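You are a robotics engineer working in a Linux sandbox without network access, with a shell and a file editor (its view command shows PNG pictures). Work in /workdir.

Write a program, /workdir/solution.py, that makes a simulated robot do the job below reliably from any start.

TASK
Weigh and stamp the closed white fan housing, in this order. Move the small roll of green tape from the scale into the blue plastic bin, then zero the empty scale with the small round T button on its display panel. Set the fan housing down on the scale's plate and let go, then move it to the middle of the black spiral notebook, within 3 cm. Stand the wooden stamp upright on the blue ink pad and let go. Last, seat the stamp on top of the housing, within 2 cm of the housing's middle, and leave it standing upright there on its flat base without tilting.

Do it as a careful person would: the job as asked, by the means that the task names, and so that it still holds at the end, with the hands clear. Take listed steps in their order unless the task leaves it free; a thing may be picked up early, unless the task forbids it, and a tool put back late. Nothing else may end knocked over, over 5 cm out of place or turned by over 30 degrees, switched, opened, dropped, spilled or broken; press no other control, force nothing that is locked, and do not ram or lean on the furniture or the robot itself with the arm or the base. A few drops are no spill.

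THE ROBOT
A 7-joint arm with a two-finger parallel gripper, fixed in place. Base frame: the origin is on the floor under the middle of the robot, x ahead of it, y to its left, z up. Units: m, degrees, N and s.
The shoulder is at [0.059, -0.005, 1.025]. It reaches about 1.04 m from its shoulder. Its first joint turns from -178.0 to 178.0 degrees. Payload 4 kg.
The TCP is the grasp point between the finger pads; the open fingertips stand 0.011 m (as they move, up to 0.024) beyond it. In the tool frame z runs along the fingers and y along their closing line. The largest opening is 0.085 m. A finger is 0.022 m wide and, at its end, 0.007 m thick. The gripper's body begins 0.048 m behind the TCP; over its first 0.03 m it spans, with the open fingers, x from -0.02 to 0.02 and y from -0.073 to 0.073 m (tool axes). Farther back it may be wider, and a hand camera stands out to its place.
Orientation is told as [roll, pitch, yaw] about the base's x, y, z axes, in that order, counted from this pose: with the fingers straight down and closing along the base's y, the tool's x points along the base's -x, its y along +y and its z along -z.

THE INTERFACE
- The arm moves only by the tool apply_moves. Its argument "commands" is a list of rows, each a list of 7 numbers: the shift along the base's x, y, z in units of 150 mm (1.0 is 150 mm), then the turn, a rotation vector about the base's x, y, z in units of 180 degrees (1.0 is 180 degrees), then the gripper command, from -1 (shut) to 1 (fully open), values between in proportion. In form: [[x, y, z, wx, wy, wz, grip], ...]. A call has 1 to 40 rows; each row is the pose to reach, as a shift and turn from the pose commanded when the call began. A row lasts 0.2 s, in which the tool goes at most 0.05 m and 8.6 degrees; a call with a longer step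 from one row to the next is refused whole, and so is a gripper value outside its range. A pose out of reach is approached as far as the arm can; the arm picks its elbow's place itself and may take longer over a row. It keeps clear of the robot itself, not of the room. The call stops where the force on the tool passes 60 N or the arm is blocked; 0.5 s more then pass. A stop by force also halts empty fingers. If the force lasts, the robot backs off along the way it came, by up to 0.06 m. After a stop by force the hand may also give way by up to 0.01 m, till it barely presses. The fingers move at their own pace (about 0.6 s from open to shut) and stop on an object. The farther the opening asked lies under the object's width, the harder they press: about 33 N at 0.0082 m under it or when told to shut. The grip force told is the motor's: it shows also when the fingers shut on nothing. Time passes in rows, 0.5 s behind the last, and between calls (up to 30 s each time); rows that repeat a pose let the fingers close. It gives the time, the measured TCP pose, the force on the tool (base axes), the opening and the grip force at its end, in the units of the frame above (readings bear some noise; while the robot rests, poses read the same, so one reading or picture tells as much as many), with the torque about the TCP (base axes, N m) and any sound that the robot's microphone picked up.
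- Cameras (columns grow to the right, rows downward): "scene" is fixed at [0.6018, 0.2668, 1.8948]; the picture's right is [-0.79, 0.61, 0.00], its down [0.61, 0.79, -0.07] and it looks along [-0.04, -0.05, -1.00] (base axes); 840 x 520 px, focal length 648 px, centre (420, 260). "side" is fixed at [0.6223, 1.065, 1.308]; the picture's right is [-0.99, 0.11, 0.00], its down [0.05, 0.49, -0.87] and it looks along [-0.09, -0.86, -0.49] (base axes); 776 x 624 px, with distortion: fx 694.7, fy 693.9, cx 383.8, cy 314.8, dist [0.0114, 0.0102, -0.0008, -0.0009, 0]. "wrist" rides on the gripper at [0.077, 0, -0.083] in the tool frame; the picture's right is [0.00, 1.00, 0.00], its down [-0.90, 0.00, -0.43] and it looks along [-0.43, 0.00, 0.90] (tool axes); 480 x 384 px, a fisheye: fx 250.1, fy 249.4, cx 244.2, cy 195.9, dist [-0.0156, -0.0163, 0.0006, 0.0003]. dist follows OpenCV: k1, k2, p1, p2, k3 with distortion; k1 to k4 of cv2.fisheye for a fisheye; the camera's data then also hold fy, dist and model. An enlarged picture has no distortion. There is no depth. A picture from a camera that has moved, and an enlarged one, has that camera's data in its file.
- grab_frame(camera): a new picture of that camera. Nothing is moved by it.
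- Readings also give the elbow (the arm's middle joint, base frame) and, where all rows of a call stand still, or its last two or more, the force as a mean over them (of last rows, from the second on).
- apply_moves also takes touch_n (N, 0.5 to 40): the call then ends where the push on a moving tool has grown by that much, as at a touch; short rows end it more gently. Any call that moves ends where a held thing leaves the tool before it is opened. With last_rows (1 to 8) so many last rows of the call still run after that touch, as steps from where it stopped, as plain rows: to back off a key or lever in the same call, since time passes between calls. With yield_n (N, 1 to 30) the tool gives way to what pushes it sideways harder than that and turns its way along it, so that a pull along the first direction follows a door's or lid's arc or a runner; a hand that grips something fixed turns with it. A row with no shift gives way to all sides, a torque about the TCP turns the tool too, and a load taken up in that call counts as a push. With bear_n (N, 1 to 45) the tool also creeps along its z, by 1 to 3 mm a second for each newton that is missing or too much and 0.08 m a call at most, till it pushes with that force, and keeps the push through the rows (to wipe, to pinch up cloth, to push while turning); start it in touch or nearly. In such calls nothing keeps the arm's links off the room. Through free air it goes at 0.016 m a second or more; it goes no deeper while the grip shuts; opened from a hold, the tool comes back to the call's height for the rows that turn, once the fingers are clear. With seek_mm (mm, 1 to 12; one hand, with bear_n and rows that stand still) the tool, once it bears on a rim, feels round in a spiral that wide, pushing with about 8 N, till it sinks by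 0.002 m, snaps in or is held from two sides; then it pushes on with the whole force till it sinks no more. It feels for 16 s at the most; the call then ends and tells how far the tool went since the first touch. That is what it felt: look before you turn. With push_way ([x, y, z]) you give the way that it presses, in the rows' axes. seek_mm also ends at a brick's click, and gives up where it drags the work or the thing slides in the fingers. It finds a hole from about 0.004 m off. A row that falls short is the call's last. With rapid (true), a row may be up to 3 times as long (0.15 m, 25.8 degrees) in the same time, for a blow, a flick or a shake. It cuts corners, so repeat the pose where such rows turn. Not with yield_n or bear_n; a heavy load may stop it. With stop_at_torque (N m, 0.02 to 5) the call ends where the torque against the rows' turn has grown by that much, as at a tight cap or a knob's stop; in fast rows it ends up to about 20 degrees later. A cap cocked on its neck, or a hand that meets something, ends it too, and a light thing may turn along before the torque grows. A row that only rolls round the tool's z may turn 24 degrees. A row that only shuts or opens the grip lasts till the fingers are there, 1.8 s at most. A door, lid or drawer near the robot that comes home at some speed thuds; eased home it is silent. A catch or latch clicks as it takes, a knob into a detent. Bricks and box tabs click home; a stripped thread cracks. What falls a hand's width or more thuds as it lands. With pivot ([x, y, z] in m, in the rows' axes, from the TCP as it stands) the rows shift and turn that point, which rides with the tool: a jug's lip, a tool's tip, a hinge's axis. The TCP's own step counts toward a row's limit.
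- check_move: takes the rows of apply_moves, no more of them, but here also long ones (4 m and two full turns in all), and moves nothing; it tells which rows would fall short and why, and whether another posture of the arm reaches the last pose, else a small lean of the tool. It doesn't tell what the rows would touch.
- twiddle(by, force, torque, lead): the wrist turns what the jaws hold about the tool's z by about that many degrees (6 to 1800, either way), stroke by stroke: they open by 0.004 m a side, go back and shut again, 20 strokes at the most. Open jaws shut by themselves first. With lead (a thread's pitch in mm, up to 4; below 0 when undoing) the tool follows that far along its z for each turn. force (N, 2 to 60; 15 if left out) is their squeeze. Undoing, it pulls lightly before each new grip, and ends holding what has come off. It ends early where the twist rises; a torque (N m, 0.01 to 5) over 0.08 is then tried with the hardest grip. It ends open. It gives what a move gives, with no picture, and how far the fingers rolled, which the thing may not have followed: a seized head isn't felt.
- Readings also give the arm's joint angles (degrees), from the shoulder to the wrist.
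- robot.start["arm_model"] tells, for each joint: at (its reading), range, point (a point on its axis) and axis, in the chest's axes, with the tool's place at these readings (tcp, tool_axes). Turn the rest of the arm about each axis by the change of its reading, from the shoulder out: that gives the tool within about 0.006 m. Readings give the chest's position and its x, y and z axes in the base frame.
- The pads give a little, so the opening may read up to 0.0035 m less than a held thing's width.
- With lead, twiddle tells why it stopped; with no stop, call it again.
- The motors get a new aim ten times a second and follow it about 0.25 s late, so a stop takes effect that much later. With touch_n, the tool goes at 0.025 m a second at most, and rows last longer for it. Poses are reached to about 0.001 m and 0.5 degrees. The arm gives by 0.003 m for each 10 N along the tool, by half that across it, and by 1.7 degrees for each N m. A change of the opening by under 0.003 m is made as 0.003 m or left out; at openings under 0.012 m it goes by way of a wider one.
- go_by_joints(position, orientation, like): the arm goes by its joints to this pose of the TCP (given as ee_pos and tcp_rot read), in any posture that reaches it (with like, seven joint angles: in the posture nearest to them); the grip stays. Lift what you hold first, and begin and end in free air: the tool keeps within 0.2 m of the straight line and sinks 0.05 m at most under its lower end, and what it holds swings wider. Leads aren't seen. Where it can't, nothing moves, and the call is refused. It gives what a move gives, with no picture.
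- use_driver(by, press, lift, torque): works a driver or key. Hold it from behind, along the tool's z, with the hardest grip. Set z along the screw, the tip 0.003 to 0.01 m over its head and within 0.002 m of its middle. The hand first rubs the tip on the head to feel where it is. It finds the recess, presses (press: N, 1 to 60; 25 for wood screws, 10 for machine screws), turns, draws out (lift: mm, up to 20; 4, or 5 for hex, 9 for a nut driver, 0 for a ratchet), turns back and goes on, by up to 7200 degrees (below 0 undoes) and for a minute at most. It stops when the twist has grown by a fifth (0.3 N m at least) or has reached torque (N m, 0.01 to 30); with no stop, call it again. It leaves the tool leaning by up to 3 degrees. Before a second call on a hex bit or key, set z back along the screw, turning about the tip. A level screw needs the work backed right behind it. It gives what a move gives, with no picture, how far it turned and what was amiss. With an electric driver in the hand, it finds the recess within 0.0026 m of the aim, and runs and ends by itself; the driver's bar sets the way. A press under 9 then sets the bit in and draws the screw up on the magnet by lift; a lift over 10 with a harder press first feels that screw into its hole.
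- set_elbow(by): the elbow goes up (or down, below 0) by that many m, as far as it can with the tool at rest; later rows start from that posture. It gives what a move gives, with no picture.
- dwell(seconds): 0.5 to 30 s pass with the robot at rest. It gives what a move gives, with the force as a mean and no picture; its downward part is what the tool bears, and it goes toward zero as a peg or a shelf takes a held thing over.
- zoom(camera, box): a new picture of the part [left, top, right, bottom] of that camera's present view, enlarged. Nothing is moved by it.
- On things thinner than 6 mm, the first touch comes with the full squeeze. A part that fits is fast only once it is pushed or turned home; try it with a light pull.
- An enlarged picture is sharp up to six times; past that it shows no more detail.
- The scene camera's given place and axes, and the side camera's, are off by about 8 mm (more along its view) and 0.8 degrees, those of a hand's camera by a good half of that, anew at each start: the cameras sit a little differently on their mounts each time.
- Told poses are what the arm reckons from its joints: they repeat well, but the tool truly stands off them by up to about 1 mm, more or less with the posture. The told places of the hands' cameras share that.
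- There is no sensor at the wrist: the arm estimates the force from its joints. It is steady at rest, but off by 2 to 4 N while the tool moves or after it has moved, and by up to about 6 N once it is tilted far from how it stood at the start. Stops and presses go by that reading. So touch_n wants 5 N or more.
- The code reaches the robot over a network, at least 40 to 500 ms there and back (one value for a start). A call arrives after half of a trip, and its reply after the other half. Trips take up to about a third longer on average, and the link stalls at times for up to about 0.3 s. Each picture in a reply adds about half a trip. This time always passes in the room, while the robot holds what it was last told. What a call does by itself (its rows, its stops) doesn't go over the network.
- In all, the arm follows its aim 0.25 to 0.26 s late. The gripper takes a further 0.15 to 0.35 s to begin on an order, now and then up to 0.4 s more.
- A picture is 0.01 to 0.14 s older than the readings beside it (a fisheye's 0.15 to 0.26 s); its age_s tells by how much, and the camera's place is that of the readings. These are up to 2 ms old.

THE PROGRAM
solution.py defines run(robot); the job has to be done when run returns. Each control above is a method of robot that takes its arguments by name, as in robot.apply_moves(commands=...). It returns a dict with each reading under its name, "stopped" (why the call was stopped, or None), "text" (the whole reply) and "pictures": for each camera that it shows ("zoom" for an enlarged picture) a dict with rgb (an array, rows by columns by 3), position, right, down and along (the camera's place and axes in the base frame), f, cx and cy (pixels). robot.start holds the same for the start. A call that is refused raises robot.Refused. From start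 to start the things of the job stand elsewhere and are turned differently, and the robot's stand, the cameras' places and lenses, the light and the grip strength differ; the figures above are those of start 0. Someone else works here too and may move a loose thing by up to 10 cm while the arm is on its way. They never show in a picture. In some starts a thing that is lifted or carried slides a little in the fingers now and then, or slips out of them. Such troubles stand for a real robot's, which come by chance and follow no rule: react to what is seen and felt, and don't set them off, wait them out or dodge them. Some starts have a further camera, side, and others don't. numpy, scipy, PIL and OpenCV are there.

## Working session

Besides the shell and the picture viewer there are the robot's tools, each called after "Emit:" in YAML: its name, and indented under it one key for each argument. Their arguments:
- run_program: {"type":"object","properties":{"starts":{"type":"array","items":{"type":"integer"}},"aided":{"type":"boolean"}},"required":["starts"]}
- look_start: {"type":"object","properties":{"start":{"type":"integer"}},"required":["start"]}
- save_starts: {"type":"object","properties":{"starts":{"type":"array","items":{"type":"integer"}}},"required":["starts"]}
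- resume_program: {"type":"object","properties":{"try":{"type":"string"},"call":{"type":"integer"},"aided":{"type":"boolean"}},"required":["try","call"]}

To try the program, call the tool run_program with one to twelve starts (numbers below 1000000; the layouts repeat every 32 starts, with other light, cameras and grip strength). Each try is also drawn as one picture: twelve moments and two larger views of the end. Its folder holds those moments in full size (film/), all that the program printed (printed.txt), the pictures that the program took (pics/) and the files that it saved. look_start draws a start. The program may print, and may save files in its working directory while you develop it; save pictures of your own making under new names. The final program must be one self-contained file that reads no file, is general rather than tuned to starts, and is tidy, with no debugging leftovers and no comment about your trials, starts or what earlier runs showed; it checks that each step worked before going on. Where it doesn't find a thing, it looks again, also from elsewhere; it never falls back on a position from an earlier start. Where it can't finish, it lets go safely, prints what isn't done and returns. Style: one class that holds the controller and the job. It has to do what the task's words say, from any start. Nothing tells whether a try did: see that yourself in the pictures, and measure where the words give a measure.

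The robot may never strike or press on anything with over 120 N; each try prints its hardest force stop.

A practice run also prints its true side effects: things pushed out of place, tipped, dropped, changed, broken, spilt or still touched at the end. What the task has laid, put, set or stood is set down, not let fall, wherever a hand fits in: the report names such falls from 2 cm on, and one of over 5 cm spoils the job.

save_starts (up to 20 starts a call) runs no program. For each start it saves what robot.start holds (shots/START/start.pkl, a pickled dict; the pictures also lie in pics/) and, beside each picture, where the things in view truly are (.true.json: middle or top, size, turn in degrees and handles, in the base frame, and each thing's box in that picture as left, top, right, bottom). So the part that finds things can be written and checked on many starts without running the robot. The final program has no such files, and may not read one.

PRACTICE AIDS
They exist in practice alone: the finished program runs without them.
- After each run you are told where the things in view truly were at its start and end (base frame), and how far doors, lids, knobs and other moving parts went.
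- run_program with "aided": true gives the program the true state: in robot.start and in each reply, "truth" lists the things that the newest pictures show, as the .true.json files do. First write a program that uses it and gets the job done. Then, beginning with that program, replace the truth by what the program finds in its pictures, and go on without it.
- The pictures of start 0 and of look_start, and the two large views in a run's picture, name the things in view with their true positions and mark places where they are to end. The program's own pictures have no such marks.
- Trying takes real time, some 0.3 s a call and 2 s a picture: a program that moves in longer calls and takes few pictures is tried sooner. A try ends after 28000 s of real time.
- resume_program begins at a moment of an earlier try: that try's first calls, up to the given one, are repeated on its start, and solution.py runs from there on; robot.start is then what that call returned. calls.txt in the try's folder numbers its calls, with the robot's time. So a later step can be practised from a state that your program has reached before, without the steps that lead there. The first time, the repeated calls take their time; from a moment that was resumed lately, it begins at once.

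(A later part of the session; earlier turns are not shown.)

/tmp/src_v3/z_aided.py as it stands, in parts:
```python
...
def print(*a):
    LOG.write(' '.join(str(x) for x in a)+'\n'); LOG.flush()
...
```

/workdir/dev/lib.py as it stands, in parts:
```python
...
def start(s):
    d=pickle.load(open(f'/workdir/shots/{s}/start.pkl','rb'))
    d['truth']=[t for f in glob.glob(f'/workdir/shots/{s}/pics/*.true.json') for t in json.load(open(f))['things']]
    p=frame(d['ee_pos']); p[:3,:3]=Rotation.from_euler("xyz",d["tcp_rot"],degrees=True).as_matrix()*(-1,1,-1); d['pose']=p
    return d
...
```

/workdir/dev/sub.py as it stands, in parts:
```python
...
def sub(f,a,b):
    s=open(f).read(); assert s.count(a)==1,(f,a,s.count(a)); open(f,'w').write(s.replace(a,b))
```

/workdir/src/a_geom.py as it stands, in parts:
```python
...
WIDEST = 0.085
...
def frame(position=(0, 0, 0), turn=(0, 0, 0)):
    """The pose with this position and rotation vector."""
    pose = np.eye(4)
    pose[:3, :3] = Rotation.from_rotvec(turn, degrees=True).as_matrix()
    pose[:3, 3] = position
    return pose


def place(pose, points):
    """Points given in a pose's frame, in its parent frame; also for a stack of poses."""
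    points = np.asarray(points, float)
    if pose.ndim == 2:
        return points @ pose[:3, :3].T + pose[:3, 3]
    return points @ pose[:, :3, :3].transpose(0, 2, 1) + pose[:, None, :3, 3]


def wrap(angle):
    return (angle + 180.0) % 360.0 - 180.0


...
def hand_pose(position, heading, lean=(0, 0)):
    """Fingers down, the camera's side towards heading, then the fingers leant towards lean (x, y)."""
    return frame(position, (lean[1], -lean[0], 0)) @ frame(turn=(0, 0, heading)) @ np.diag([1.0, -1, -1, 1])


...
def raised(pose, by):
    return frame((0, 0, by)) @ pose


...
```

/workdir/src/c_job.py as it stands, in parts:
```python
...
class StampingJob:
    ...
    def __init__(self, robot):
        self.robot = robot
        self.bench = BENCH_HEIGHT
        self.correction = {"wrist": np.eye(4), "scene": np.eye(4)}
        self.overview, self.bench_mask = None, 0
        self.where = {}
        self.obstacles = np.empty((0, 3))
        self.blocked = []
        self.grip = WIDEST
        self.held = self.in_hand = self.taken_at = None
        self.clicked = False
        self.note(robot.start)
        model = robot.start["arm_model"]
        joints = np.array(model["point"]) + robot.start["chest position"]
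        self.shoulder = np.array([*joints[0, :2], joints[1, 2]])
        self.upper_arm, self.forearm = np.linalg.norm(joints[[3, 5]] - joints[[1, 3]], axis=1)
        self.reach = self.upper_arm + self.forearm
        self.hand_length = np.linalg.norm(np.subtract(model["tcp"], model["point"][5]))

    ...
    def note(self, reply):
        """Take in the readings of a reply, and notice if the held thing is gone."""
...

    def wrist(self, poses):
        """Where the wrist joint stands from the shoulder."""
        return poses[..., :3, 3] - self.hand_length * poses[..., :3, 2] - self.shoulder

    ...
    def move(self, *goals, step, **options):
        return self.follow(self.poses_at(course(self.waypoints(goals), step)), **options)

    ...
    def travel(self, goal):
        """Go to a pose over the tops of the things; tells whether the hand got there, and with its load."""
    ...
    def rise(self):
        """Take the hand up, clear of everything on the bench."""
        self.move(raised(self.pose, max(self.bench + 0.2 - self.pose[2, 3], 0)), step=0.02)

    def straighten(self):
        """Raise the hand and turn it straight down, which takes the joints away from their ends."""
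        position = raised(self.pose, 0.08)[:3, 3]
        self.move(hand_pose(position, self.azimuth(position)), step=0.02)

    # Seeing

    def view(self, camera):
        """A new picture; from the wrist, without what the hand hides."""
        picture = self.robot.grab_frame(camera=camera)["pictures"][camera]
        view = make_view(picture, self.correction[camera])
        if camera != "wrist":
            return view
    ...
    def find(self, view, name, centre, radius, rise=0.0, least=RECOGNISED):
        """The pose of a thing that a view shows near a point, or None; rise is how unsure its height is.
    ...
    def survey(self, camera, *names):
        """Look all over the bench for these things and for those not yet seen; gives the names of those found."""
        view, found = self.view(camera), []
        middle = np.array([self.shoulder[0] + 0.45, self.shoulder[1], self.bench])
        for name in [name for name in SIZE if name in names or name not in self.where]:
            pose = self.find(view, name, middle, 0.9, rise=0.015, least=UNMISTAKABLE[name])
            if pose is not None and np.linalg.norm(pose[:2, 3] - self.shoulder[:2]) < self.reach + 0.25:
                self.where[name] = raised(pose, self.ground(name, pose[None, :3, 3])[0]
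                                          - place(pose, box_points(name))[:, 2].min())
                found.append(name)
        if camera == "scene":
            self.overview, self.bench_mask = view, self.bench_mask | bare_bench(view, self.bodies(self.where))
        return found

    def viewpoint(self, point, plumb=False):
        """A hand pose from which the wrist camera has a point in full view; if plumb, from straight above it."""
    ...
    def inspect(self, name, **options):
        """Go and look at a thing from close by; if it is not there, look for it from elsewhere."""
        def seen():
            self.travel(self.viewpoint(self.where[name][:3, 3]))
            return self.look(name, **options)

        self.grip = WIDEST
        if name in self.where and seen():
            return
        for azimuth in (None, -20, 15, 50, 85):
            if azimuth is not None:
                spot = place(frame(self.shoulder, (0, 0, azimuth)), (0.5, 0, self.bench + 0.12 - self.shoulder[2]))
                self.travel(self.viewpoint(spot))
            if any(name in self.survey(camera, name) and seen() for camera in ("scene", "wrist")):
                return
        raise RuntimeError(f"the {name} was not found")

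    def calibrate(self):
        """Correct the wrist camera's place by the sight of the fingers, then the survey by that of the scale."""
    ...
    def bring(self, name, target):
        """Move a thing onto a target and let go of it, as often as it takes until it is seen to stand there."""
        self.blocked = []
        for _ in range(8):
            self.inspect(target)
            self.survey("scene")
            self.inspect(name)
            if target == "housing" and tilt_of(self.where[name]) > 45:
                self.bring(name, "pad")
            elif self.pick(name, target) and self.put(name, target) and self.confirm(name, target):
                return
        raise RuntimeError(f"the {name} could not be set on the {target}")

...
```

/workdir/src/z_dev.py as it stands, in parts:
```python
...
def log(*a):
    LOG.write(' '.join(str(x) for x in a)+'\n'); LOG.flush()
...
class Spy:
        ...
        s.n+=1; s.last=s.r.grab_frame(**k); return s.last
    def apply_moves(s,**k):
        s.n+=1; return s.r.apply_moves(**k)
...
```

```bash
cd /workdir && grep -n -A42 "BRING housing scale" runs/021_start128/dev.txt | cut -c1-250; echo; grep -n -A32 "BRING housing scale" runs/021_start131/dev.txt | cut -c1-250
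```

```text
48:BRING housing scale
49-  #35 t=105.0 n=7  ee=[0.7313, 0.0013, 0.9185] err=[ 0.5  0.4 -0.8] w=0.0851 F=[-0.4, 0.0, 0.9] j=[158, -67, 105, 48, 65, 90, -24]  
50-find scale pic11 [1.87 1.33 1.22 1.87] 0.5s at [0.7801 0.0014 0.7596] yaw -90 tilt 0 d=0.5 ERR [ 0.1  1.4 -0.4] truetilt 0
51-  #38 t=109.6 n=14  ee=[0.6739, 0.2506, 0.9183] err=[ 3.040e+01 -1.365e+02 -1.000e-01] w=0.0851 F=[-0.3, -0.5, 0.5] j=[175, -70, 93, 58, 75, 91, -31] STOP it fell short 
52-  #39 t=110.9 n=9  ee=[0.6739, 0.2492, 0.9209] err=[  0.   -1.4 -77.4] w=0.0851 F=[0.4, 0.6, 0.2] j=[176, -69, 95, 57, 73, 91, -31] STOP it fell short 
53-  #40 t=111.9 n=9  ee=[0.6747, 0.2486, 0.9282] err=[  31.2 -138.5    9.8] w=0.0851 F=[-0.2, 0.5, -1.3] j=[176, -69, 94, 56, 73, 91, -30] STOP it fell short 
54-  #41 t=113.1 n=9  ee=[0.6753, 0.2469, 0.9307] err=[  0.6  -1.7 -77.5] w=0.0851 F=[0.3, 0.7, -0.1] j=[176, -68, 94, 55, 73, 92, -30] STOP it fell short 
55-find housing pic13 [1.77 1.79 1.8  0.92 0.96 0.46 0.75 0.74 0.18 1.77] 0.9s at [0.6937 0.421  0.7626] yaw -90 tilt 0 d=3.9 ERR [ 0.7 -0.   2.1] truetilt 0
56-obstacles housing 0
57-grasp housing [0.025 0.004 0.028] head -180 lean [-10.   4.] 0.2s
58-  #44 t=116.8 n=14  ee=[0.6753, 0.2467, 0.9305] err=[ -17.6 -136.5   66. ] w=0.0644 F=[0.6, 1.1, -0.1] j=[175, -69, 94, 56, 72, 91, -30] STOP it fell short 
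59-  #45 t=118.0 n=9  ee=[0.6764, 0.2458, 0.9338] err=[  1.1  -0.9 -76.7] w=0.0644 F=[-0.5, 1.5, -0.9] j=[175, -68, 94, 55, 72, 91, -30] STOP it fell short 
60-  #46 t=119.0 n=17  ee=[0.6761, 0.2445, 0.94] err=[ -16.8 -138.7   75.5] w=0.0644 F=[0.4, 0.8, -0.3] j=[175, -67, 95, 55, 71, 91, -29] STOP it fell short 
61-  #47 t=120.3 n=9  ee=[0.6768, 0.2436, 0.9431] err=[  0.9  -0.8 -76.9] w=0.0644 F=[-0.2, 1.0, -0.7] j=[175, -67, 95, 54, 71, 92, -29] STOP it fell short 
62-pick housing PICKFAIL
63-  #48 t=123.4 n=11  ee=[0.7308, 0.0007, 0.919] err=[-0.3 -0.6 -0.3] w=0.0851 F=[-0.7, 1.5, 0.2] j=[157, -69, 99, 49, 71, 93, -26]  
64-find scale pic15 [1.87 1.34 1.22 1.87] 0.4s at [0.7799 0.0019 0.7596] yaw -90 tilt 0 d=0.5 ERR [-0.1  1.9 -0.4] truetilt 0
65-  #51 t=127.5 n=14  ee=[0.6728, 0.2512, 0.9208] err=[  31.6 -134.9   -0.6] w=0.0851 F=[0.5, -0.7, 0.3] j=[175, -69, 95, 58, 73, 90, -31] STOP it fell short 
66-  #52 t=128.7 n=9  ee=[0.6735, 0.2492, 0.9243] err=[  0.7  -2.  -76.5] w=0.0851 F=[-0.6, 1.1, 0.2] j=[175, -68, 95, 57, 73, 90, -31] STOP it fell short 
67-  #53 t=129.9 n=9  ee=[0.6734, 0.2479, 0.93] err=[  32.2 -138.2    8.6] w=0.0851 F=[-0.1, 0.8, -0.7] j=[175, -68, 95, 57, 72, 90, -31] STOP it fell short 
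68-  #54 t=131.1 n=9  ee=[0.674, 0.2464, 0.9337] err=[  0.6  -1.5 -76.3] w=0.0851 F=[0.7, 1.2, -0.5] j=[175, -68, 95, 56, 72, 91, -31] STOP it fell short 
69-find housing pic17 [1.77 1.76 1.79 0.71 0.66 0.74 0.73 0.73 0.04 1.77] 1.9s at [0.6939 0.4208 0.7639] yaw -90 tilt 0 d=1.3 ERR [ 0.9 -0.2  3.4] truetilt 0
70-obstacles housing 0
71-grasp housing [0.017 0.005 0.027] head 180 lean [-20.   0.] 0.2s
72-  #57 t=135.2 n=15  ee=[0.676, 0.2478, 0.9343] err=[ -23.4 -129.9   72.5] w=0.0644 F=[-0.2, 0.1, 0.7] j=[175, -67, 96, 56, 71, 90, -29] STOP it fell short 
73-  #58 t=136.5 n=9  ee=[0.6766, 0.2462, 0.9373] err=[  0.6  -1.6 -77. ] w=0.0644 F=[-0.4, -0.1, 0.4] j=[175, -68, 95, 55, 72, 91, -29] STOP it fell short 
74-  #59 t=137.5 n=17  ee=[0.6767, 0.2452, 0.9439] err=[ -22.7 -132.5   82.1] w=0.0644 F=[-0.7, -0.2, -0.9] j=[175, -67, 94, 55, 72, 92, -29] STOP it fell short 
75-  #60 t=138.7 n=9  ee=[0.6776, 0.2428, 0.9468] err=[  3.6  -1.3 -77.1] w=0.0644 F=[-1.3, 1.4, -0.5] j=[175, -67, 94, 54, 71, 92, -29] STOP it fell short 
76-pick housing PICKFAIL
77-  #61 t=141.8 n=11  ee=[0.7306, 0.0023, 0.9186] err=[-0.3  0.6 -0.7] w=0.0851 F=[0.2, 1.4, 0.9] j=[158, -69, 98, 49, 72, 94, -26]  
78-find scale pic19 [1.87 1.32 1.21 1.87] 0.4s at [0.7802 0.0012 0.7596] yaw -90 tilt 0 d=0.7 ERR [ 0.2  1.2 -0.4] truetilt 0
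79-  #64 t=146.0 n=14  ee=[0.6732, 0.2501, 0.9214] err=[  31.8 -135.8   -1.2] w=0.0851 F=[-0.4, -0.4, 0.0] j=[175, -68, 97, 58, 71, 89, -31] STOP it fell short 
80-  #65 t=147.2 n=9  ee=[0.6739, 0.2476, 0.9252] err=[  0.7  -2.5 -76.2] w=0.0851 F=[0.3, 0.1, -0.3] j=[175, -69, 95, 57, 73, 90, -31] STOP it fell short 
81-  #66 t=148.2 n=9  ee=[0.6745, 0.2465, 0.932] err=[  33.1 -139.4    9.4] w=0.0851 F=[-0.3, -0.5, 0.0] j=[175, -68, 95, 56, 72, 91, -31] STOP it fell short 
82-  #67 t=149.5 n=9  ee=[0.6741, 0.2454, 0.9349] err=[ -0.4  -1.1 -77.1] w=0.0851 F=[0.2, 0.1, -0.4] j=[175, -68, 95, 56, 72, 91, -31] STOP it fell short 
83-find housing pic21 [1.77 1.79 1.8  0.74 0.72 0.76 0.75 0.74 0.19 1.77] 1.8s at [0.6936 0.4208 0.763 ] yaw -90 tilt 0 d=0.9 ERR [ 0.6 -0.2  2.5] truetilt 0
84-obstacles housing 0
85-grasp housing [0.006 0.004 0.029] head -179 lean [-15.   4.] 0.4s
86-  #70 t=153.5 n=15  ee=[0.6757, 0.247, 0.9352] err=[ -17.3 -148.1   71.2] w=0.0644 F=[-0.1, -1.2, 0.6] j=[175, -68, 95, 56, 72, 91, -29] STOP it fell short 
87-  #71 t=154.8 n=9  ee=[0.6763, 0.2451, 0.9389] err=[  0.6  -1.9 -76.3] w=0.0644 F=[0.0, 0.3, -1.3] j=[175, -68, 94, 55, 72, 92, -29] STOP it fell short 
88-  #72 t=155.9 n=17  ee=[0.6773, 0.2437, 0.9447] err=[ -15.7 -151.4   80.7] w=0.0644 F=[-0.1, -1.5, -0.6] j=[175, -67, 96, 54, 70, 91, -28] STOP it fell short 
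89-  #73 t=157.1 n=9  ee=[0.6775, 0.2425, 0.947] err=[  3.2  -0.  -77.7] w=0.0644 F=[0.0, -0.3, -1.4] j=[175, -67, 96, 54, 70, 92, -28] STOP it fell short 
90-pick housing PICKFAIL

48:BRING housing scale
49-  #35 t=100.8 n=8  ee=[0.6941, 0.0014, 0.9191] err=[-0.2  0.3 -0.7] w=0.0853 F=[-0.7, 0.1, -0.4] j=[158, -62, 116, 52, 52, 89, -22]  
50-find scale pic11 [1.85 1.18 1.09 1.85] 0.7s at [0.7289 0.0009 0.7598] yaw -90 tilt 0 d=0.6 ERR [-1.1  0.9 -0.2] truetilt 0
51-  #38 t=105.3 n=20  ee=[0.595, 0.3009, 0.9185] err=[ 100.9 -301.4    1.5] w=0.0853 F=[-0.4, 1.4, 1.0] j=[176, -66, 95, 70, 67, 86, -38] STOP it fell short 
52-  #39 t=106.5 n=9  ee=[0.5955, 0.2995, 0.9222] err=[  0.5  -1.4 -76.3] w=0.0853 F=[-0.9, 1.3, 0.7] j=[175, -66, 95, 70, 67, 86, -38] STOP it fell short 
53-  #40 t=107.7 n=14  ee=[0.5971, 0.2984, 0.9322] err=[ 103.  -303.9   15.2] w=0.0853 F=[-1.2, 0.7, -1.2] j=[176, -65, 95, 68, 66, 87, -38] STOP it fell short 
54-  #41 t=108.8 n=9  ee=[0.5976, 0.2969, 0.9356] err=[  0.5  -1.5 -76.6] w=0.0853 F=[-1.8, 1.7, -1.4] j=[175, -65, 95, 68, 66, 88, -37] STOP it fell short 
55-find housing pic13 [0.7  0.63 0.49 0.53 0.11 0.25 0.51 0.41 0.28 1.1 ] 0.7s at [0.5379 0.6645 0.7599] yaw -91 tilt 0 d=1.5 ERR [ 3.9 -1.5 -0.6] truetilt 0
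56-obstacles housing 0
57-grasp housing [0.019 0.005 0.028] head 180 lean [-25.   0.] 0.3s
58-  #44 t=112.0 n=14  ee=[0.598, 0.298, 0.9366] err=[  55.5 -315.6   81. ] w=0.0645 F=[-1.6, 2.0, -0.6] j=[175, -65, 94, 68, 66, 87, -37] STOP it fell short 
59-  #45 t=113.3 n=9  ee=[0.5992, 0.2969, 0.9399] err=[  1.2  -1.1 -76.7] w=0.0645 F=[-1.9, 2.0, -0.1] j=[175, -65, 94, 68, 66, 88, -37] STOP it fell short 
60-  #46 t=114.5 n=16  ee=[0.6005, 0.2953, 0.95] err=[  58.  -318.3   94.4] w=0.0645 F=[-2.1, 1.9, -0.7] j=[175, -64, 94, 67, 66, 89, -37] STOP it fell short 
61-  #47 t=115.7 n=9  ee=[0.6009, 0.2938, 0.9526] err=[  0.4  -1.5 -77.4] w=0.0645 F=[-1.6, 2.1, 0.0] j=[175, -64, 94, 67, 65, 89, -37] STOP it fell short 
62-pick housing PICKFAIL
63-  #48 t=118.9 n=12  ee=[0.6944, 0.0007, 0.9201] err=[ 0.5 -0.2  0.3] w=0.0853 F=[-0.1, 2.8, -0.7] j=[156, -68, 100, 52, 66, 96, -27]  
64-find scale pic15 [1.84 1.17 1.19 1.84] 0.4s at [0.7287 0.0009 0.7598] yaw -90 tilt 0 d=0.2 ERR [-1.3  0.9 -0.2] truetilt 0
65-  #51 t=123.3 n=20  ee=[0.5944, 0.3002, 0.9195] err=[ 101.5 -301.6    2.3] w=0.0853 F=[1.0, 0.7, 0.9] j=[175, -65, 97, 71, 66, 84, -38] STOP it fell short 
66-  #52 t=124.4 n=9  ee=[0.596, 0.2983, 0.9232] err=[  1.6  -1.9 -76.3] w=0.0853 F=[-0.3, 1.0, 0.9] j=[175, -66, 94, 70, 68, 87, -39] STOP it fell short 
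67-  #53 t=125.7 n=14  ee=[0.5966, 0.2969, 0.9421] err=[ 103.7 -304.9   24.9] w=0.0853 F=[-1.0, 1.2, 0.3] j=[176, -63, 97, 68, 64, 86, -37] STOP it fell short 
68-  #54 t=126.9 n=9  ee=[0.5973, 0.2949, 0.9459] err=[  0.7  -2.  -76.2] w=0.0853 F=[-2.9, 2.5, 0.2] j=[175, -62, 98, 68, 62, 86, -36] STOP it fell short 
69-find housing pic17 [1.58 1.27 0.36 1.28 1.   0.18 0.66 0.6  0.38 1.57] 0.6s at [0.5336 0.6623 0.7621] yaw -90 tilt 0 d=5.3 ERR [-0.4 -3.7  1.6] truetilt 0
70-  #57 t=129.4 n=13  ee=[0.597, 0.2972, 0.9465] err=[ 146.5 -313.4   11.8] w=0.0853 F=[-1.7, 0.3, 0.7] j=[176, -65, 93, 67, 67, 89, -38] STOP it fell short 
71-  #58 t=130.7 n=9  ee=[0.5976, 0.2957, 0.9492] err=[  0.6  -1.5 -77.3] w=0.0853 F=[-2.8, 0.7, -0.3] j=[176, -66, 91, 67, 68, 91, -38] STOP it fell short 
72-  #59 t=131.7 n=14  ee=[0.5976, 0.2964, 0.9501] err=[ 147.1 -314.2   15.4] w=0.0853 F=[-2.5, 0.7, -0.6] j=[176, -66, 91, 67, 68, 91, -38] STOP it fell short 
73-  #60 t=132.9 n=9  ee=[0.5983, 0.2945, 0.9537] err=[  0.7  -1.9 -76.4] w=0.0853 F=[-2.8, 1.0, 0.0] j=[176, -66, 90, 66, 68, 92, -38] STOP it fell short 
74-  #62 t=134.3 n=14  ee=[0.5987, 0.2949, 0.9546] err=[ 199.2 -307.    14.2] w=0.0853 F=[-2.5, 0.9, 0.5] j=[175, -65, 90, 67, 68, 91, -38] STOP it fell short 
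75-  #63 t=135.5 n=9  ee=[0.5977, 0.2942, 0.9574] err=[ -1.   -0.7 -77.2] w=0.0853 F=[-2.4, 1.9, -0.4] j=[175, -64, 93, 67, 66, 90, -38] STOP it fell short 
76-  #64 t=136.5 n=14  ee=[0.5947, 0.297, 0.9576] err=[ 195.2 -304.9   17.2] w=0.0853 F=[-2.8, 0.6, 1.1] j=[175, -64, 91, 67, 67, 91, -38] STOP it fell short 
77-  #65 t=137.6 n=9  ee=[0.5945, 0.2961, 0.9618] err=[ -0.2  -0.9 -75.8] w=0.0853 F=[-1.8, 0.8, 0.6] j=[175, -64, 91, 67, 67, 91, -37] STOP it fell short 
78-obstacles housing 0
79-grasp housing [0.028 0.004 0.029] head -179 lean [-20.   4.] 0.2s
80-  #67 t=139.9 n=14  ee=[0.5937, 0.2963, 0.9617] err=[  60.7 -312.3  100.2] w=0.0645 F=[-1.6, 0.6, 0.4] j=[175, -63, 93, 67, 65, 90, -37] STOP it fell short 
```

```bash
cd /workdir && for s in 128 131; do grep -o "#[0-9]* t=[0-9.]*.*ee=\[[^]]*\]\|j=\[[^]]*\]" runs/021_start$s/dev.txt | paste - - | head -26 | cut -c1-150; echo; done; python - <<'E'
import pickle,glob,numpy as np
for s in range(100):
    d=pickle.load(open(f'shots/{s}/start.pkl','rb'))
    print(s,np.round(d['joint angles']).astype(int).tolist(),d['ee_pos'],d['elbow']) if s<100 and (s<6 or abs(d['joint angles'][0])>60 or d['joint angles'][1]<0 or d['joint angles'][3]<0) else None
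print(d['arm_model'])
E
```

```text
#2 t=32.2 n=5  ee=[0.3621, 0.0999, 1.1469]	j=[118, -18, 76, 89, 18, 95, 140]
#5 t=40.3 n=29  ee=[0.7283, -0.0019, 0.9199]	j=[164, -56, 140, 49, 34, 78, -13]
#7 t=43.8 n=9  ee=[0.6721, 0.1838, 0.9201]	j=[175, -62, 118, 51, 52, 89, -22]
#10 t=48.0 n=10  ee=[0.75, -0.0006, 0.938]	j=[163, -64, 118, 38, 54, 90, -16]
#12 t=52.1 n=11  ee=[0.7756, 0.013, 0.8799]	j=[166, -72, 113, 29, 59, 90, 30]
#13 t=54.9 n=10 {'touch_n': 10} ee=[0.779, 0.0136, 0.8507]	j=[167, -74, 116, 29, 57, 88, 30]
#15 t=59.0 n=13 {'touch_n': 8} ee=[0.7808, 0.016, 0.8064]	j=[165, -77, 116, 34, 59, 82, 28]
#16 t=60.6 n=2  ee=[0.7807, 0.0161, 0.8064]	j=[165, -77, 116, 34, 59, 82, 28]
#17 t=62.9 n=7  ee=[0.7791, 0.0147, 0.8262]	j=[165, -75, 116, 34, 58, 84, 28]
#18 t=67.2 n=16  ee=[0.6954, 0.1992, 0.8724]	j=[173, -69, 111, 51, 58, 84, 35]
#20 t=72.5 n=18 {'touch_n': 7} ee=[0.6951, 0.199, 0.803]	j=[172, -74, 112, 56, 61, 78, 33]
#21 t=76.1 n=20 {'touch_n': 5} ee=[0.6955, 0.1994, 0.7924]	j=[172, -74, 114, 56, 60, 76, 33]
#22 t=77.7 n=2  ee=[0.6955, 0.1994, 0.7924]	j=[172, -74, 114, 56, 60, 76, 33]
#23 t=80.2 n=8  ee=[0.6947, 0.1966, 0.863]	j=[173, -69, 111, 52, 58, 83, 35]
#24 t=83.7 n=13  ee=[0.6841, 0.1857, 0.9218]	j=[175, -67, 105, 46, 63, 95, -24]
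#27 t=87.7 n=9  ee=[0.7308, 0.0016, 0.9193]	j=[158, -67, 105, 49, 65, 90, -24]
#29 t=91.0 n=8  ee=[0.6936, -0.0532, 0.8348]	j=[150, -72, 108, 59, 65, 85, -30]
#31 t=94.1 n=7  ee=[0.6941, -0.0544, 0.8106]	j=[150, -73, 108, 60, 66, 83, -30]
#32 t=98.1 n=18 {'touch_n': 7} ee=[0.6936, -0.0538, 0.8034]	j=[150, -74, 109, 61, 67, 82, -31]
#33 t=100.5 n=8  ee=[0.6938, -0.0536, 0.8024]	j=[150, -74, 109, 61, 67, 82, -31]
#34 t=102.8 n=7  ee=[0.693, -0.0532, 0.8524]	j=[150, -70, 107, 58, 64, 87, -29]
#35 t=105.0 n=7  ee=[0.7313, 0.0013, 0.9185]	j=[158, -67, 105, 48, 65, 90, -24]
#38 t=109.6 n=14  ee=[0.6739, 0.2506, 0.9183]	j=[175, -70, 93, 58, 75, 91, -31]
#39 t=110.9 n=9  ee=[0.6739, 0.2492, 0.9209]	j=[176, -69, 95, 57, 73, 91, -31]
#40 t=111.9 n=9  ee=[0.6747, 0.2486, 0.9282]	j=[176, -69, 94, 56, 73, 91, -30]
#41 t=113.1 n=9  ee=[0.6753, 0.2469, 0.9307]	j=[176, -68, 94, 55, 73, 92, -30]

#2 t=28.8 n=5  ee=[0.3611, 0.1061, 1.1469]	j=[118, -17, 78, 89, 16, 95, 141]
#5 t=36.8 n=29  ee=[0.7013, 0.0018, 0.9204]	j=[165, -55, 142, 50, 30, 82, -13]
#7 t=40.6 n=11  ee=[0.532, 0.2044, 0.9201]	j=[172, -43, 128, 85, 35, 70, -26]
#10 t=45.2 n=11  ee=[0.7118, -0.0004, 0.9374]	j=[165, -58, 136, 42, 36, 89, -13]
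#12 t=48.4 n=7  ee=[0.7505, 0.023, 0.8813]	j=[171, -67, 137, 32, 39, 89, -20]
#13 t=51.3 n=11 {'touch_n': 10} ee=[0.7504, 0.0228, 0.8505]	j=[170, -68, 137, 35, 39, 85, -22]
#15 t=55.3 n=13 {'touch_n': 8} ee=[0.7513, 0.023, 0.8067]	j=[170, -71, 140, 38, 38, 80, -23]
#16 t=57.1 n=2  ee=[0.7515, 0.0231, 0.8071]	j=[170, -70, 140, 38, 38, 80, -23]
#17 t=59.2 n=7  ee=[0.7518, 0.0227, 0.8272]	j=[170, -70, 139, 36, 38, 82, -22]
#18 t=63.8 n=17  ee=[0.5692, 0.2269, 0.8713]	j=[175, -53, 126, 78, 43, 70, -68]
#20 t=69.0 n=18 {'touch_n': 7} ee=[0.5684, 0.2262, 0.8037]	j=[176, -58, 128, 82, 49, 64, -72]
#21 t=72.2 n=20 {'touch_n': 5} ee=[0.5692, 0.2266, 0.7928]	j=[175, -60, 127, 82, 50, 63, -73]
#22 t=73.9 n=2  ee=[0.5692, 0.2266, 0.7928]	j=[175, -60, 127, 82, 50, 63, -73]
#23 t=76.3 n=8  ee=[0.5693, 0.2264, 0.8634]	j=[174, -55, 123, 79, 46, 71, -70]
#24 t=79.1 n=10  ee=[0.5303, 0.1913, 0.922]	j=[164, -50, 110, 86, 48, 77, -36]
#27 t=83.5 n=11  ee=[0.694, 0.0015, 0.9196]	j=[158, -62, 117, 52, 52, 89, -23]
#29 t=86.7 n=8  ee=[0.6429, -0.0543, 0.8352]	j=[146, -62, 120, 74, 53, 74, -32]
#31 t=89.9 n=7  ee=[0.6436, -0.0545, 0.8116]	j=[146, -64, 120, 74, 55, 72, -33]
#32 t=93.7 n=19 {'touch_n': 7} ee=[0.6433, -0.0545, 0.8026]	j=[146, -64, 121, 75, 55, 71, -33]
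#33 t=96.1 n=8  ee=[0.6436, -0.0544, 0.8021]	j=[146, -64, 121, 75, 55, 70, -33]
#34 t=98.3 n=7  ee=[0.6436, -0.0545, 0.8517]	j=[146, -61, 118, 72, 53, 76, -31]
#35 t=100.8 n=8  ee=[0.6941, 0.0014, 0.9191]	j=[158, -62, 116, 52, 52, 89, -22]
#38 t=105.3 n=20  ee=[0.595, 0.3009, 0.9185]	j=[176, -66, 95, 70, 67, 86, -38]
#39 t=106.5 n=9  ee=[0.5955, 0.2995, 0.9222]	j=[175, -66, 95, 70, 67, 86, -38]
#40 t=107.7 n=14  ee=[0.5971, 0.2984, 0.9322]	j=[176, -65, 95, 68, 66, 87, -38]
#41 t=108.8 n=9  ee=[0.5976, 0.2969, 0.9356]	j=[175, -65, 95, 68, 66, 88, -37]

0 [-8, 25, 34, 78, -14, 81, -138] [0.4756, -0.2313, 1.0432] [0.24, -0.0302, 1.404]
1 [44, 14, 0, 79, 0, 87, 136] [0.3562, 0.2904, 1.1059] [0.136, 0.0669, 1.4329]
2 [28, 0, 7, 87, 0, 92, 159] [0.3572, 0.1171, 1.1472] [0.0669, -0.0031, 1.446]
3 [-58, 26, -102, 87, 26, 98, 139] [0.3731, 0.0516, 1.1414] [0.143, -0.1579, 1.406]
4 [-34, 26, -68, 88, 24, 82, 145] [0.4545, 0.0763, 1.0568] [0.2028, -0.1102, 1.405]
5 [55, 35, 95, 90, -35, 93, -141] [0.4603, 0.0046, 1.0696] [0.2122, 0.198, 1.364]
7 [118, -18, 77, 89, 18, 95, 140] [0.3622, 0.1018, 1.1463] [0.128, -0.105, 1.427]
9 [68, 18, -2, 84, 1, 78, 109] [0.2077, 0.4099, 1.0523] [0.112, 0.1171, 1.425]
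10 [75, 18, 0, 80, 0, 83, 106] [0.1759, 0.4249, 1.0746] [0.0991, 0.124, 1.4251]
11 [80, 17, -2, 84, 1, 79, 98] [0.1254, 0.4253, 1.0598] [0.0879, 0.1189, 1.428]
13 [83, 7, -1, 83, 0, 90, 96] [0.0981, 0.3629, 1.1315] [0.072, 0.0498, 1.4421]
15 [68, 5, 0, 89, 0, 86, 112] [0.1907, 0.3245, 1.1114] [0.0792, 0.0309, 1.444]
18 [76, 18, 1, 82, 0, 80, 105] [0.1717, 0.4264, 1.0575] [0.0979, 0.126, 1.424]
22 [86, 8, -2, 86, 0, 86, 92] [0.0737, 0.369, 1.1128] [0.0689, 0.0551, 1.4421]
24 [65, 4, 0, 85, 0, 91, 115] [0.2044, 0.3157, 1.1381] [0.0792, 0.0269, 1.4441]
27 [86, 11, -22, 84, 4, 85, 72] [-0.0347, 0.3747, 1.1019] [0.0709, 0.08, 1.438]
29 [61, 4, -1, 85, 0, 91, 119] [0.2235, 0.3025, 1.1382] [0.079, 0.023, 1.4449]
30 [69, 5, 0, 90, 0, 85, 111] [0.1835, 0.3284, 1.1089] [0.0792, 0.0331, 1.444]
34 [69, 18, -2, 82, 1, 80, 109] [0.2046, 0.412, 1.0629] [0.111, 0.1169, 1.4259]
35 [66, 17, -1, 83, 0, 80, 113] [0.2306, 0.3976, 1.0619] [0.115, 0.111, 1.4269]
37 [73, 6, -1, 90, 0, 84, 106] [0.1578, 0.3416, 1.0987] [0.078, 0.039, 1.4429]
39 [118, -16, 78, 89, 16, 94, 141] [0.3604, 0.1083, 1.147] [0.12, -0.093, 1.4311]
41 [60, 10, -2, 87, 0, 83, 118] [0.2407, 0.3424, 1.0883] [0.1032, 0.063, 1.439]
43 [95, 22, -3, 79, 1, 80, 81] [-0.002, 0.46, 1.0512] [0.0509, 0.1551, 1.416]
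44 [73, 6, 0, 88, 0, 86, 106] [0.1597, 0.3407, 1.1145] [0.0772, 0.0381, 1.4442]
45 [66, 17, -2, 81, 1, 82, 112] [0.2276, 0.3991, 1.0753] [0.1151, 0.1089, 1.4282]
49 [117, -14, 79, 89, 14, 94, 143] [0.3583, 0.1148, 1.1469] [0.112, -0.0791, 1.4349]
54 [86, 18, 0, 79, 0, 84, 94] [0.087, 0.4406, 1.0804] [0.074, 0.1279, 1.4249]
62 [78, 14, -40, 76, 9, 93, 63] [-0.0609, 0.3711, 1.1428] [0.087, 0.094, 1.4341]
72 [69, 5, 0, 85, 0, 90, 111] [0.1859, 0.3273, 1.1372] [0.078, 0.0321, 1.444]
73 [-118, -29, -71, 88, -28, 101, -136] [0.3756, -0.0234, 1.1385] [0.1502, 0.1882, 1.3899]
74 [67, 5, 0, 87, 0, 88, 113] [0.1946, 0.3221, 1.1234] [0.0791, 0.0301, 1.4439]
75 [81, 13, -32, 88, 7, 80, 66] [-0.0504, 0.3728, 1.0744] [0.0808, 0.0921, 1.4349]
76 [84, 7, 0, 82, 0, 91, 96] [0.0946, 0.3647, 1.1382] [0.071, 0.0512, 1.4422]
77 [88, 20, 2, 79, -1, 82, 94] [0.0883, 0.4509, 1.067] [0.0709, 0.141, 1.4212]
78 [61, 17, -2, 85, 0, 78, 117] [0.2576, 0.381, 1.0511] [0.1239, 0.1041, 1.4269]
81 [118, -18, 77, 89, 18, 95, 140] [0.362, 0.1014, 1.1468] [0.1269, -0.105, 1.4271]
82 [79, 6, 0, 82, 0, 92, 100] [0.1243, 0.3547, 1.142] [0.0739, 0.045, 1.4429]
89 [74, 18, 0, 83, 0, 79, 106] [0.1807, 0.4233, 1.0537] [0.1011, 0.1251, 1.425]
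91 [74, 16, -50, 76, 12, 93, 58] [-0.0761, 0.3684, 1.1393] [0.097, 0.106, 1.43]
94 [92, 10, -12, 80, 2, 90, 76] [-0.0196, 0.3758, 1.1309] [0.0629, 0.0719, 1.439]
98 [82, 12, -31, 82, 6, 87, 68] [-0.0463, 0.3736, 1.1107] [0.0792, 0.085, 1.437]
99 [67, 5, 0, 91, 0, 84, 113] [0.1939, 0.3229, 1.1013] [0.0792, 0.0322, 1.444]
{'at': [67.12, 5.01, -0.08, 91.04, -0.06, 83.92, 112.72], 'range': [[-175.0, 175.0], [-126.0, 126.0], [-175.0, 175.0], [2.0, 145.0], [-175.0, 175.0], [-117.0, 117.0], [-175.0, 175.0]], 'point': [[0.06, 0.0, -0.1284], [0.065, -0.0021, 0.0], [0.078, 0.0124, 0.2096], [0.0792, 0.0318, 0.4192], [0.1537, 0.2253, 0.3972], [0.1943, 0.3225, 0.386], [0.194, 0.3227, 0.2186]], 'axis': [[0.0, 0.0, 1.0], [-0.9213, 0.3887, 0.0], [-0.034, -0.0805, -0.9962], [-0.9219, 0.3875, 0.0001], [-0.3854, -0.9167, 0.1054], [-0.9218, 0.3876, 0.0011], [0.0008, -0.0009, 1.0]], 'slides': [False, False, False, False, False, False, False], 'tcp': [0.1939, 0.3229, 0.0765], 'tool_axes': [[-1.0, 0.0014, 0.0008], [0.0014, 1.0, 0.0009], [-0.0008, 0.0009, -1.0]]}
```

```bash
cd /workdir && python - <<'E'
import re,glob,numpy as np
for d in sorted(glob.glob('runs/0[012][0-9]_start*/dev.txt')):
    if d<'runs/016': continue
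    J=np.array([eval(m) for m in re.findall(r'j=(\[[^\]]*\])',open(d).read())])
    if len(J)<5: continue
    print(d[5:-8].ljust(14),'first',J[0],'| j1',J[1:,0].min(),J[1:,0].max(),'j2',J[1:,1].min(),J[1:,1].max(),'j3',J[1:,2].min(),J[1:,2].max(),'j4',J[1:,3].min(),J[1:,3].max(),'j5',J[1:,4].min(),J[1:,4].max(),'j6',J[1:,5].min(),J[1:,5].max(),'j7',J[1:,6].min(),J[1:,6].max())
E
```

```text
016_start0     first [  -8   25   34   78  -14   81 -138] | j1 -7 52 j2 4 72 j3 -22 32 j4 26 123 j5 -21 15 j6 43 84 j7 -60 57
016_start15    first [ 68   5   0  89   0  86 112] | j1 34 96 j2 18 71 j3 8 57 j4 28 112 j5 -44 -7 j6 46 90 j7 -41 74
016_start17    first [ -8  18 -44  87  13  80 143] | j1 -5 53 j2 -16 73 j3 -19 40 j4 29 139 j5 -25 13 j6 29 87 j7 -70 63
016_start21    first [ -6  18 -44  84  12  83 142] | j1 -8 50 j2 -17 72 j3 -14 19 j4 26 140 j5 -11 12 j6 27 84 j7 -40 69
016_start26    first [   5   21   42   87  -14   78 -142] | j1 -12 47 j2 -15 73 j3 -24 3 j4 18 139 j5 -2 19 j6 31 88 j7 -32 73
016_start4     first [-34  26 -68  88  24  82 145] | j1 -11 54 j2 9 78 j3 -40 6 j4 29 123 j5 0 18 j6 4 81 j7 -65 66
016_start42    first [-28  19 -62  91  17  80 144] | j1 -8 45 j2 -15 72 j3 -31 2 j4 25 139 j5 -5 23 j6 28 83 j7 -42 51
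016_start69    first [ 33  22  -8  68   3  91 140] | j1 3 70 j2 -16 68 j3 9 52 j4 33 140 j5 -34 5 j6 30 89 j7 -49 67
017_start101   first [ 13  23 -29  82  11  78 138] | j1 0 65 j2 -16 70 j3 -4 38 j4 22 139 j5 -25 12 j6 29 100 j7 -53 38
017_start102   first [-16  21 -54  87  17  81 141] | j1 -64 75 j2 -4 88 j3 -58 73 j4 20 138 j5 -14 61 j6 -34 109 j7 -101 67
017_start103   first [ 49   3  -3  90   0  87 128] | j1 47 99 j2 11 69 j3 -14 38 j4 30 119 j5 -24 10 j6 40 83 j7 -38 72
017_start104   first [ 54  15   1  78   0  87 128] | j1 10 91 j2 6 71 j3 22 86 j4 24 130 j5 -45 -8 j6 40 89 j7 -40 74
017_start105   first [-26  18 -61  75  16  95 148] | j1 -5 64 j2 24 73 j3 -28 7 j4 21 104 j5 0 18 j6 37 90 j7 -50 61
017_start106   first [ 50   3  -1  86   0  91 129] | j1 11 84 j2 -18 72 j3 14 46 j4 25 140 j5 -44 10 j6 31 87 j7 -26 73
017_start107   first [ 17  26 -22  72  10  84 142] | j1 47 97 j2 0 73 j3 -16 23 j4 23 128 j5 -16 3 j6 32 90 j7 -32 62
017_start108   first [ 74  19 -52  89  15  80  52] | j1 31 85 j2 21 74 j3 -29 6 j4 23 105 j5 -5 23 j6 44 88 j7 -33 50
017_start109   first [ 75  18  -1  81   0  81 104] | j1 58 111 j2 18 75 j3 8 38 j4 17 111 j5 -28 -7 j6 44 94 j7 -37 69
017_start110   first [ 65  36 -88  86  36  92  28] | j1 10 75 j2 1 80 j3 -62 -30 j4 24 126 j5 1 48 j6 42 93 j7 -36 46
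017_start112   first [ 40  14   0  78   0  88 140] | j1 10 65 j2 20 70 j3 15 56 j4 26 113 j5 -40 -13 j6 48 95 j7 -6 76
017_start114   first [80  6 -1 82  0 92 99] | j1 52 98 j2 9 75 j3 -10 28 j4 20 122 j5 -31 6 j6 8 82 j7 -3 76
018_start115   first [ 36  23  -4  68   1  89 140] | j1 5 99 j2 22 72 j3 -19 40 j4 24 98 j5 -24 15 j6 36 90 j7 -38 68
018_start116   first [ -6  18 -44  88  13  79 141] | j1 -59 86 j2 18 118 j3 -104 -6 j4 13 138 j5 -10 115 j6 44 118 j7 -176 84
018_start118   first [ 26  14 -16  83   4  84 138] | j1 9 97 j2 22 73 j3 -10 46 j4 25 102 j5 -18 4 j6 44 90 j7 -42 62
018_start119   first [ 30  26 -11  72   5  82 140] | j1 8 62 j2 12 77 j3 0 44 j4 15 120 j5 -24 0 j6 38 118 j7 0 78
018_start120   first [  -6   15   -1   87    0   77 -175] | j1 -43 50 j2 26 77 j3 -63 -27 j4 21 112 j5 15 53 j6 42 87 j7 -52 37
018_start121   first [ 48   3  -1  90   0  87 131] | j1 13 106 j2 -4 72 j3 -7 56 j4 24 130 j5 -41 9 j6 36 92 j7 -128 69
018_start123   first [ 49   3  -1  86   0  91 130] | j1 11 103 j2 22 78 j3 -15 50 j4 13 104 j5 -36 4 j6 36 118 j7 -50 134
018_start124   first [   1   13   31   82   -7   88 -150] | j1 -49 64 j2 -5 71 j3 -41 38 j4 21 132 j5 -52 26 j6 9 95 j7 -12 156
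020_start115   first [ 36  23  -4  68   1  89 140] | j1 16 104 j2 22 73 j3 -2 58 j4 25 113 j5 -28 -6 j6 31 90 j7 -33 68
020_start118   first [ 26  14 -16  83   4  84 138] | j1 1 97 j2 6 72 j3 -91 19 j4 26 136 j5 -43 112 j6 43 96 j7 -157 78
020_start119   first [ 30  26 -11  72   5  82 140] | j1 -78 110 j2 -13 76 j3 -54 36 j4 15 137 j5 -37 61 j6 24 108 j7 -164 162
020_start123   first [ 49   3  -1  86   0  91 130] | j1 52 97 j2 21 77 j3 -12 30 j4 20 104 j5 -22 7 j6 21 84 j7 -58 72
020_start125   first [ 39  13   0  74   0  94 141] | j1 -12 111 j2 1 75 j3 -38 40 j4 16 136 j5 -31 44 j6 5 99 j7 -162 64
020_start126   first [-10  17 -44  77  12  91 147] | j1 -8 105 j2 -14 82 j3 -39 19 j4 18 138 j5 -8 22 j6 32 90 j7 -69 85
021_start128   first [118 -18  76  89  18  95 140] | j1 150 176 j2 -77 -56 j3 87 140 j4 29 61 j5 34 78 j6 76 95 j7 -32 35
021_start129   first [  15   13   36   79   -8   91 -160] | j1 -6 56 j2 -2 72 j3 -22 32 j4 29 129 j5 -22 17 j6 38 88 j7 -60 62
021_start130   first [91  8  0 80  0 92 90] | j1 48 98 j2 2 71 j3 -9 43 j4 23 132 j5 -31 5 j6 33 87 j7 -73 62
021_start131   first [118 -17  78  89  16  95 141] | j1 146 176 j2 -71 -43 j3 87 142 j4 32 86 j5 30 73 j6 63 98 j7 -73 -13
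021_start132   first [  52   34   94   89  -34   94 -139] | j1 9 70 j2 9 74 j3 2 37 j4 30 123 j5 -43 -5 j6 6 84 j7 -47 86
021_start133   first [ 56  12  -3  92   1  76 120] | j1 0 74 j2 -18 70 j3 16 58 j4 29 140 j5 -46 7 j6 31 100 j7 -47 47
021_start134   first [ 26  14 -12  80   3  87 143] | j1 7 68 j2 -5 72 j3 10 58 j4 21 131 j5 -37 3 j6 38 98 j7 -41 85
021_start135   first [86 20 -2 81  1 79 92] | j1 -14 114 j2 -6 70 j3 -75 38 j4 30 133 j5 -31 90 j6 25 108 j7 -175 72
021_start136   first [ 63  17  -1  85   0  78 116] | j1 10 89 j2 4 71 j3 19 78 j4 27 131 j5 -41 -4 j6 43 87 j7 -48 70
021_start137   first [   2   28   38   77  -17   81 -144] | j1 -4 65 j2 24 74 j3 -27 9 j4 17 104 j5 -1 14 j6 37 88 j7 -49 62
021_start138   first [ 67  18   0  86   0  76 113] | j1 16 85 j2 -19 72 j3 16 46 j4 25 140 j5 -43 10 j6 32 86 j7 -18 74
021_start139   first [  8  18 -32  81  10  83 140] | j1 43 97 j2 0 73 j3 -25 19 j4 27 127 j5 -9 9 j6 38 88 j7 -47 58
```

```bash
cd /workdir && python - <<'E'
exec(open('dev/sub.py').read())
sub(J,'''        """Take the hand up, clear of everything on the bench."""
        self.move(raised(self.pose, max(self.bench + 0.2 - self.pose[2, 3], 0)), step=0.02)

    def straighten(self):
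        """Raise the hand and turn it straight down, which takes the joints away from their ends."""
        position = raised(self.pose, 0.08)[:3, 3]
        self.move(hand_pose(position, self.azimuth(position)), step=0.02)
''','''        """Take the hand up, clear of everything on the bench."""
        if self.pose[2, 3] < self.bench + 0.26:
            self.move(raised(self.pose, self.bench + 0.28 - self.pose[2, 3]), step=0.03)

    def straighten(self):
        """Go through free air to a posture with the elbow on top and every joint far from its ends."""
        self.rise()
        azimuth = float(self.azimuth(self.pose[:3, 3]))
        position = self.ahead(azimuth, 0.42, 0.3)
        try:
            self.note(self.robot.go_by_joints(position=position.tolist(), orientation=[0, 0, wrap(azimuth + 180)],
                                              like=[azimuth, 15, 0, 85, 0, 80, 0]))
        except self.robot.Refused:
            self.move(hand_pose(position, azimuth), step=0.03)
''')
sub(J,'''    def wrist(self, poses):''','''    def ahead(self, azimuth, distance, height):
        """The point so far from the shoulder, and so high over the bench."""
        return place(frame((*self.shoulder[:2], self.bench), (0, 0, azimuth)), (distance, 0, height))

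    def wrist(self, poses):''')
sub(J,'''                spot = place(frame(self.shoulder, (0, 0, azimuth)), (0.5, 0, self.bench + 0.12 - self.shoulder[2]))
                self.travel(self.viewpoint(spot))
''','''                self.travel(self.viewpoint(self.ahead(azimuth, 0.5, 0.12)))
''')
sub(J,'''        view, found = self.view(camera), []
        middle = np.array([self.shoulder[0] + 0.45, self.shoulder[1], self.bench])
''','''        view, found = self.view(camera), []
''')
sub(J,'''self.find(view, name, middle, 0.9, rise=0.015''','''self.find(view, name, self.ahead(0, 0.45, 0), 0.9, rise=0.015''')
sub(J,'''        self.grip = WIDEST
        if name in self.where and seen():''','''        self.grip = WIDEST
        if abs(self.reading["joint angles"][2]) > 45:
            self.straighten()
        if name in self.where and seen():''')
sub(J,'''            self.survey("scene")
            self.calibrate()''','''            self.survey("scene")
            self.straighten()
            self.calibrate()''')
sub(Z,'''    def apply_moves(s,**k):''','''    def go_by_joints(s,**k):
        s.n+=1
        try: o=s.r.go_by_joints(**k)
        except s.r.Refused as e: log('JOINTS FAIL',k,e); raise
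        log(f"  #{s.n} t={o['t']} JOINTS ee={o['ee_pos']} j={np.round(o['joint angles']).astype(int).tolist()} {'STOP '+o['stopped'] if o['stopped'] else ''}"); return o
    def apply_moves(s,**k):''')
E
grep -n "def calibrate" -A14 src/c_job.py; dev/build.sh src/z_dev.py; awk 'length>120{print FILENAME": "FNR": "length}' src/[abc]_*.py; python dev/sum.py runs/021_start1{29,30,32,33,34,35,36,37,38,39} | grep -v "'touch_n': 7} ee=.*w=0.0 " | cut -c1-240
```

```text
325:    def calibrate(self):
326-        """Correct the wrist camera's place by the sight of the fingers, then the survey by that of the scale."""
327-        here = self.pose
328-        for shift in (0, 0.06, -0.06):
329-            self.travel(frame((0, shift, 0)) @ here)
330-            view = make_view(self.robot.grab_frame(camera="wrist")["pictures"]["wrist"])
331-            correction = camera_error(view, self.pose, self.width)
332-            if correction is not None:
333-                break
334-        else:
335-            raise RuntimeError("the wrist camera could not be calibrated")
336-        self.correction["wrist"] = correction
337-        surveyed = dict(self.where)
338-        self.inspect("scale", rise=0.02)
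339-        error = self.where["scale"][:3, 3] - surveyed.pop("scale", self.where["scale"])[:3, 3]
== runs/021_start129
    pick tape PICKFAIL
== runs/021_start130
    pick housing PICKFAIL
      #74 t=167.1 n=34  ee=[0.4747, 0.4549, 0.8432] err=[450.5 -69.1  13.9] w=0.0 F=[-0.8, 0.1, -0.8] j=[58, 52, 23, 65, -20, 66, -17] STOP stopped in row 5: the held thing left the tool; the commanded pose is now the measured one 
    put housing PUTFAIL
    find housing pic29 [ 1.57  1.59  1.57  1.58  0.61  0.8   0.59  1.12  0.73  1.07 -0.22] 1.0s at [0.5286 0.4526 0.7812] yaw -150 tilt 0 d=46.8 ERR [2.6 2.6 2.7] truetilt 0 BIGERR
    find housing pic42 [1.86 1.85 1.85 0.77 0.41 0.51 0.55 0.61 0.13 0.55 1.86] 0.8s at [0.0148 0.5326 0.7762] yaw -53 tilt 0 d=0.5 ERR [-1.2  3.6  2.7] truetilt 0 BIGERR
    find housing pic48 [1.34 1.3  1.28 0.75 1.31 1.23 0.9  0.49 0.61 0.48 0.61 1.3 ] 0.5s at [0.0147 0.5317 0.777 ] yaw -53 tilt 0 d=1.4 ERR [-1.3  2.7  3.5] truetilt 0 BIGERR
    find housing pic50 [0.67 0.68 0.83 0.65 1.03 0.97 0.46 0.31 0.32 0.41 0.18 1.76] 0.6s at [0.0151 0.5324 0.7763] yaw -53 tilt 0 d=0.4 ERR [-0.9  3.4  2.8] truetilt 0 BIGERR
== runs/021_start132
== runs/021_start133
== runs/021_start134
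    pick tape PICKFAIL
      #75 t=175.9 n=35  ee=[0.5291, 0.2669, 0.8781] err=[ 109.3 -311.4   50. ] w=0.0412 F=[-0.3, 0.1, 0.8] j=[47, 42, 30, 82, -22, 62, -9] STOP stopped in row 18: the held thing left the tool; the commanded pose is now the measured on
    put housing PUTFAIL
== runs/021_start135
      #46 t=118.0 n=35  ee=[0.229, 0.3206, 0.9007] err=[-299.7 -129.2   67.6] w=0.0389 F=[-0.6, 0.8, 0.7] j=[80, 19, 24, 116, -11, 48, 63] STOP stopped in row 20: the held thing left the tool; the commanded pose is now the measured on
    put housing PUTFAIL
      #104 t=233.0 n=25  ee=[0.3271, 0.3851, 0.8807] err=[-12.8 156.1   1.7] w=0.0 F=[-1.2, 1.3, 1.3] j=[61, 31, 9, 97, -6, 52, 35] STOP stopped in row 10: the held thing left the tool; the commanded pose is now the measured on 
    put stamp PUTFAIL
      #112 t=248.3 n=10 {'touch_n': 10} ee=[0.1762, 0.3697, 0.8197] err=[-16.1  -4.   12.3] w=0.0603 F=[-1.7, 1.5, -1.6] j=[111, 48, -3, 128, 78, 59, -175] STOP it fell short 
    pick stamp PICKFAIL
== runs/021_start136
== runs/021_start137
== runs/021_start138
    pick tape PICKFAIL
== runs/021_start139
scale [(1.39, '021_start133', 16), (1.62, '021_start132', 0), (1.69, '021_start133', 18), (1.69, '021_start135', 1), (1.7, '021_start132', 10), (1.7, '021_start138', 0)]
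notebook [(1.24, '021_start138', 27), (1.27, '021_start135', 30), (1.31, '021_start130', 31), (1.34, '021_start130', 43), (1.36, '021_start130', 33), (1.36, '021_start133', 37)]
pad [(1.48, '021_start129', 0), (1.48, '021_start130', 41), (1.49, '021_start135', 47), (1.51, '021_start133', 0), (1.53, '021_start136', 0), (1.55, '021_start130', 34)]
bin [(1.49, '021_start130', 6), (1.49, '021_start138', 2), (1.52, '021_start138', 10), (1.54, '021_start139', 6), (1.55, '021_start133', 6), (1.62, '021_start136', 6)]
housing [(1.34, '021_start130', 48), (1.42, '021_start138', 21), (1.43, '021_start139', 42), (1.44, '021_start138', 25), (1.49, '021_start134', 51), (1.49, '021_start135', 56)]
tape [(1.17, '021_start129', 5), (1.57, '021_start138', 5), (1.7, '021_start136', 0), (1.76, '021_start134', 5), (1.76, '021_start139', 5), (1.77, '021_start138', 0)]
```

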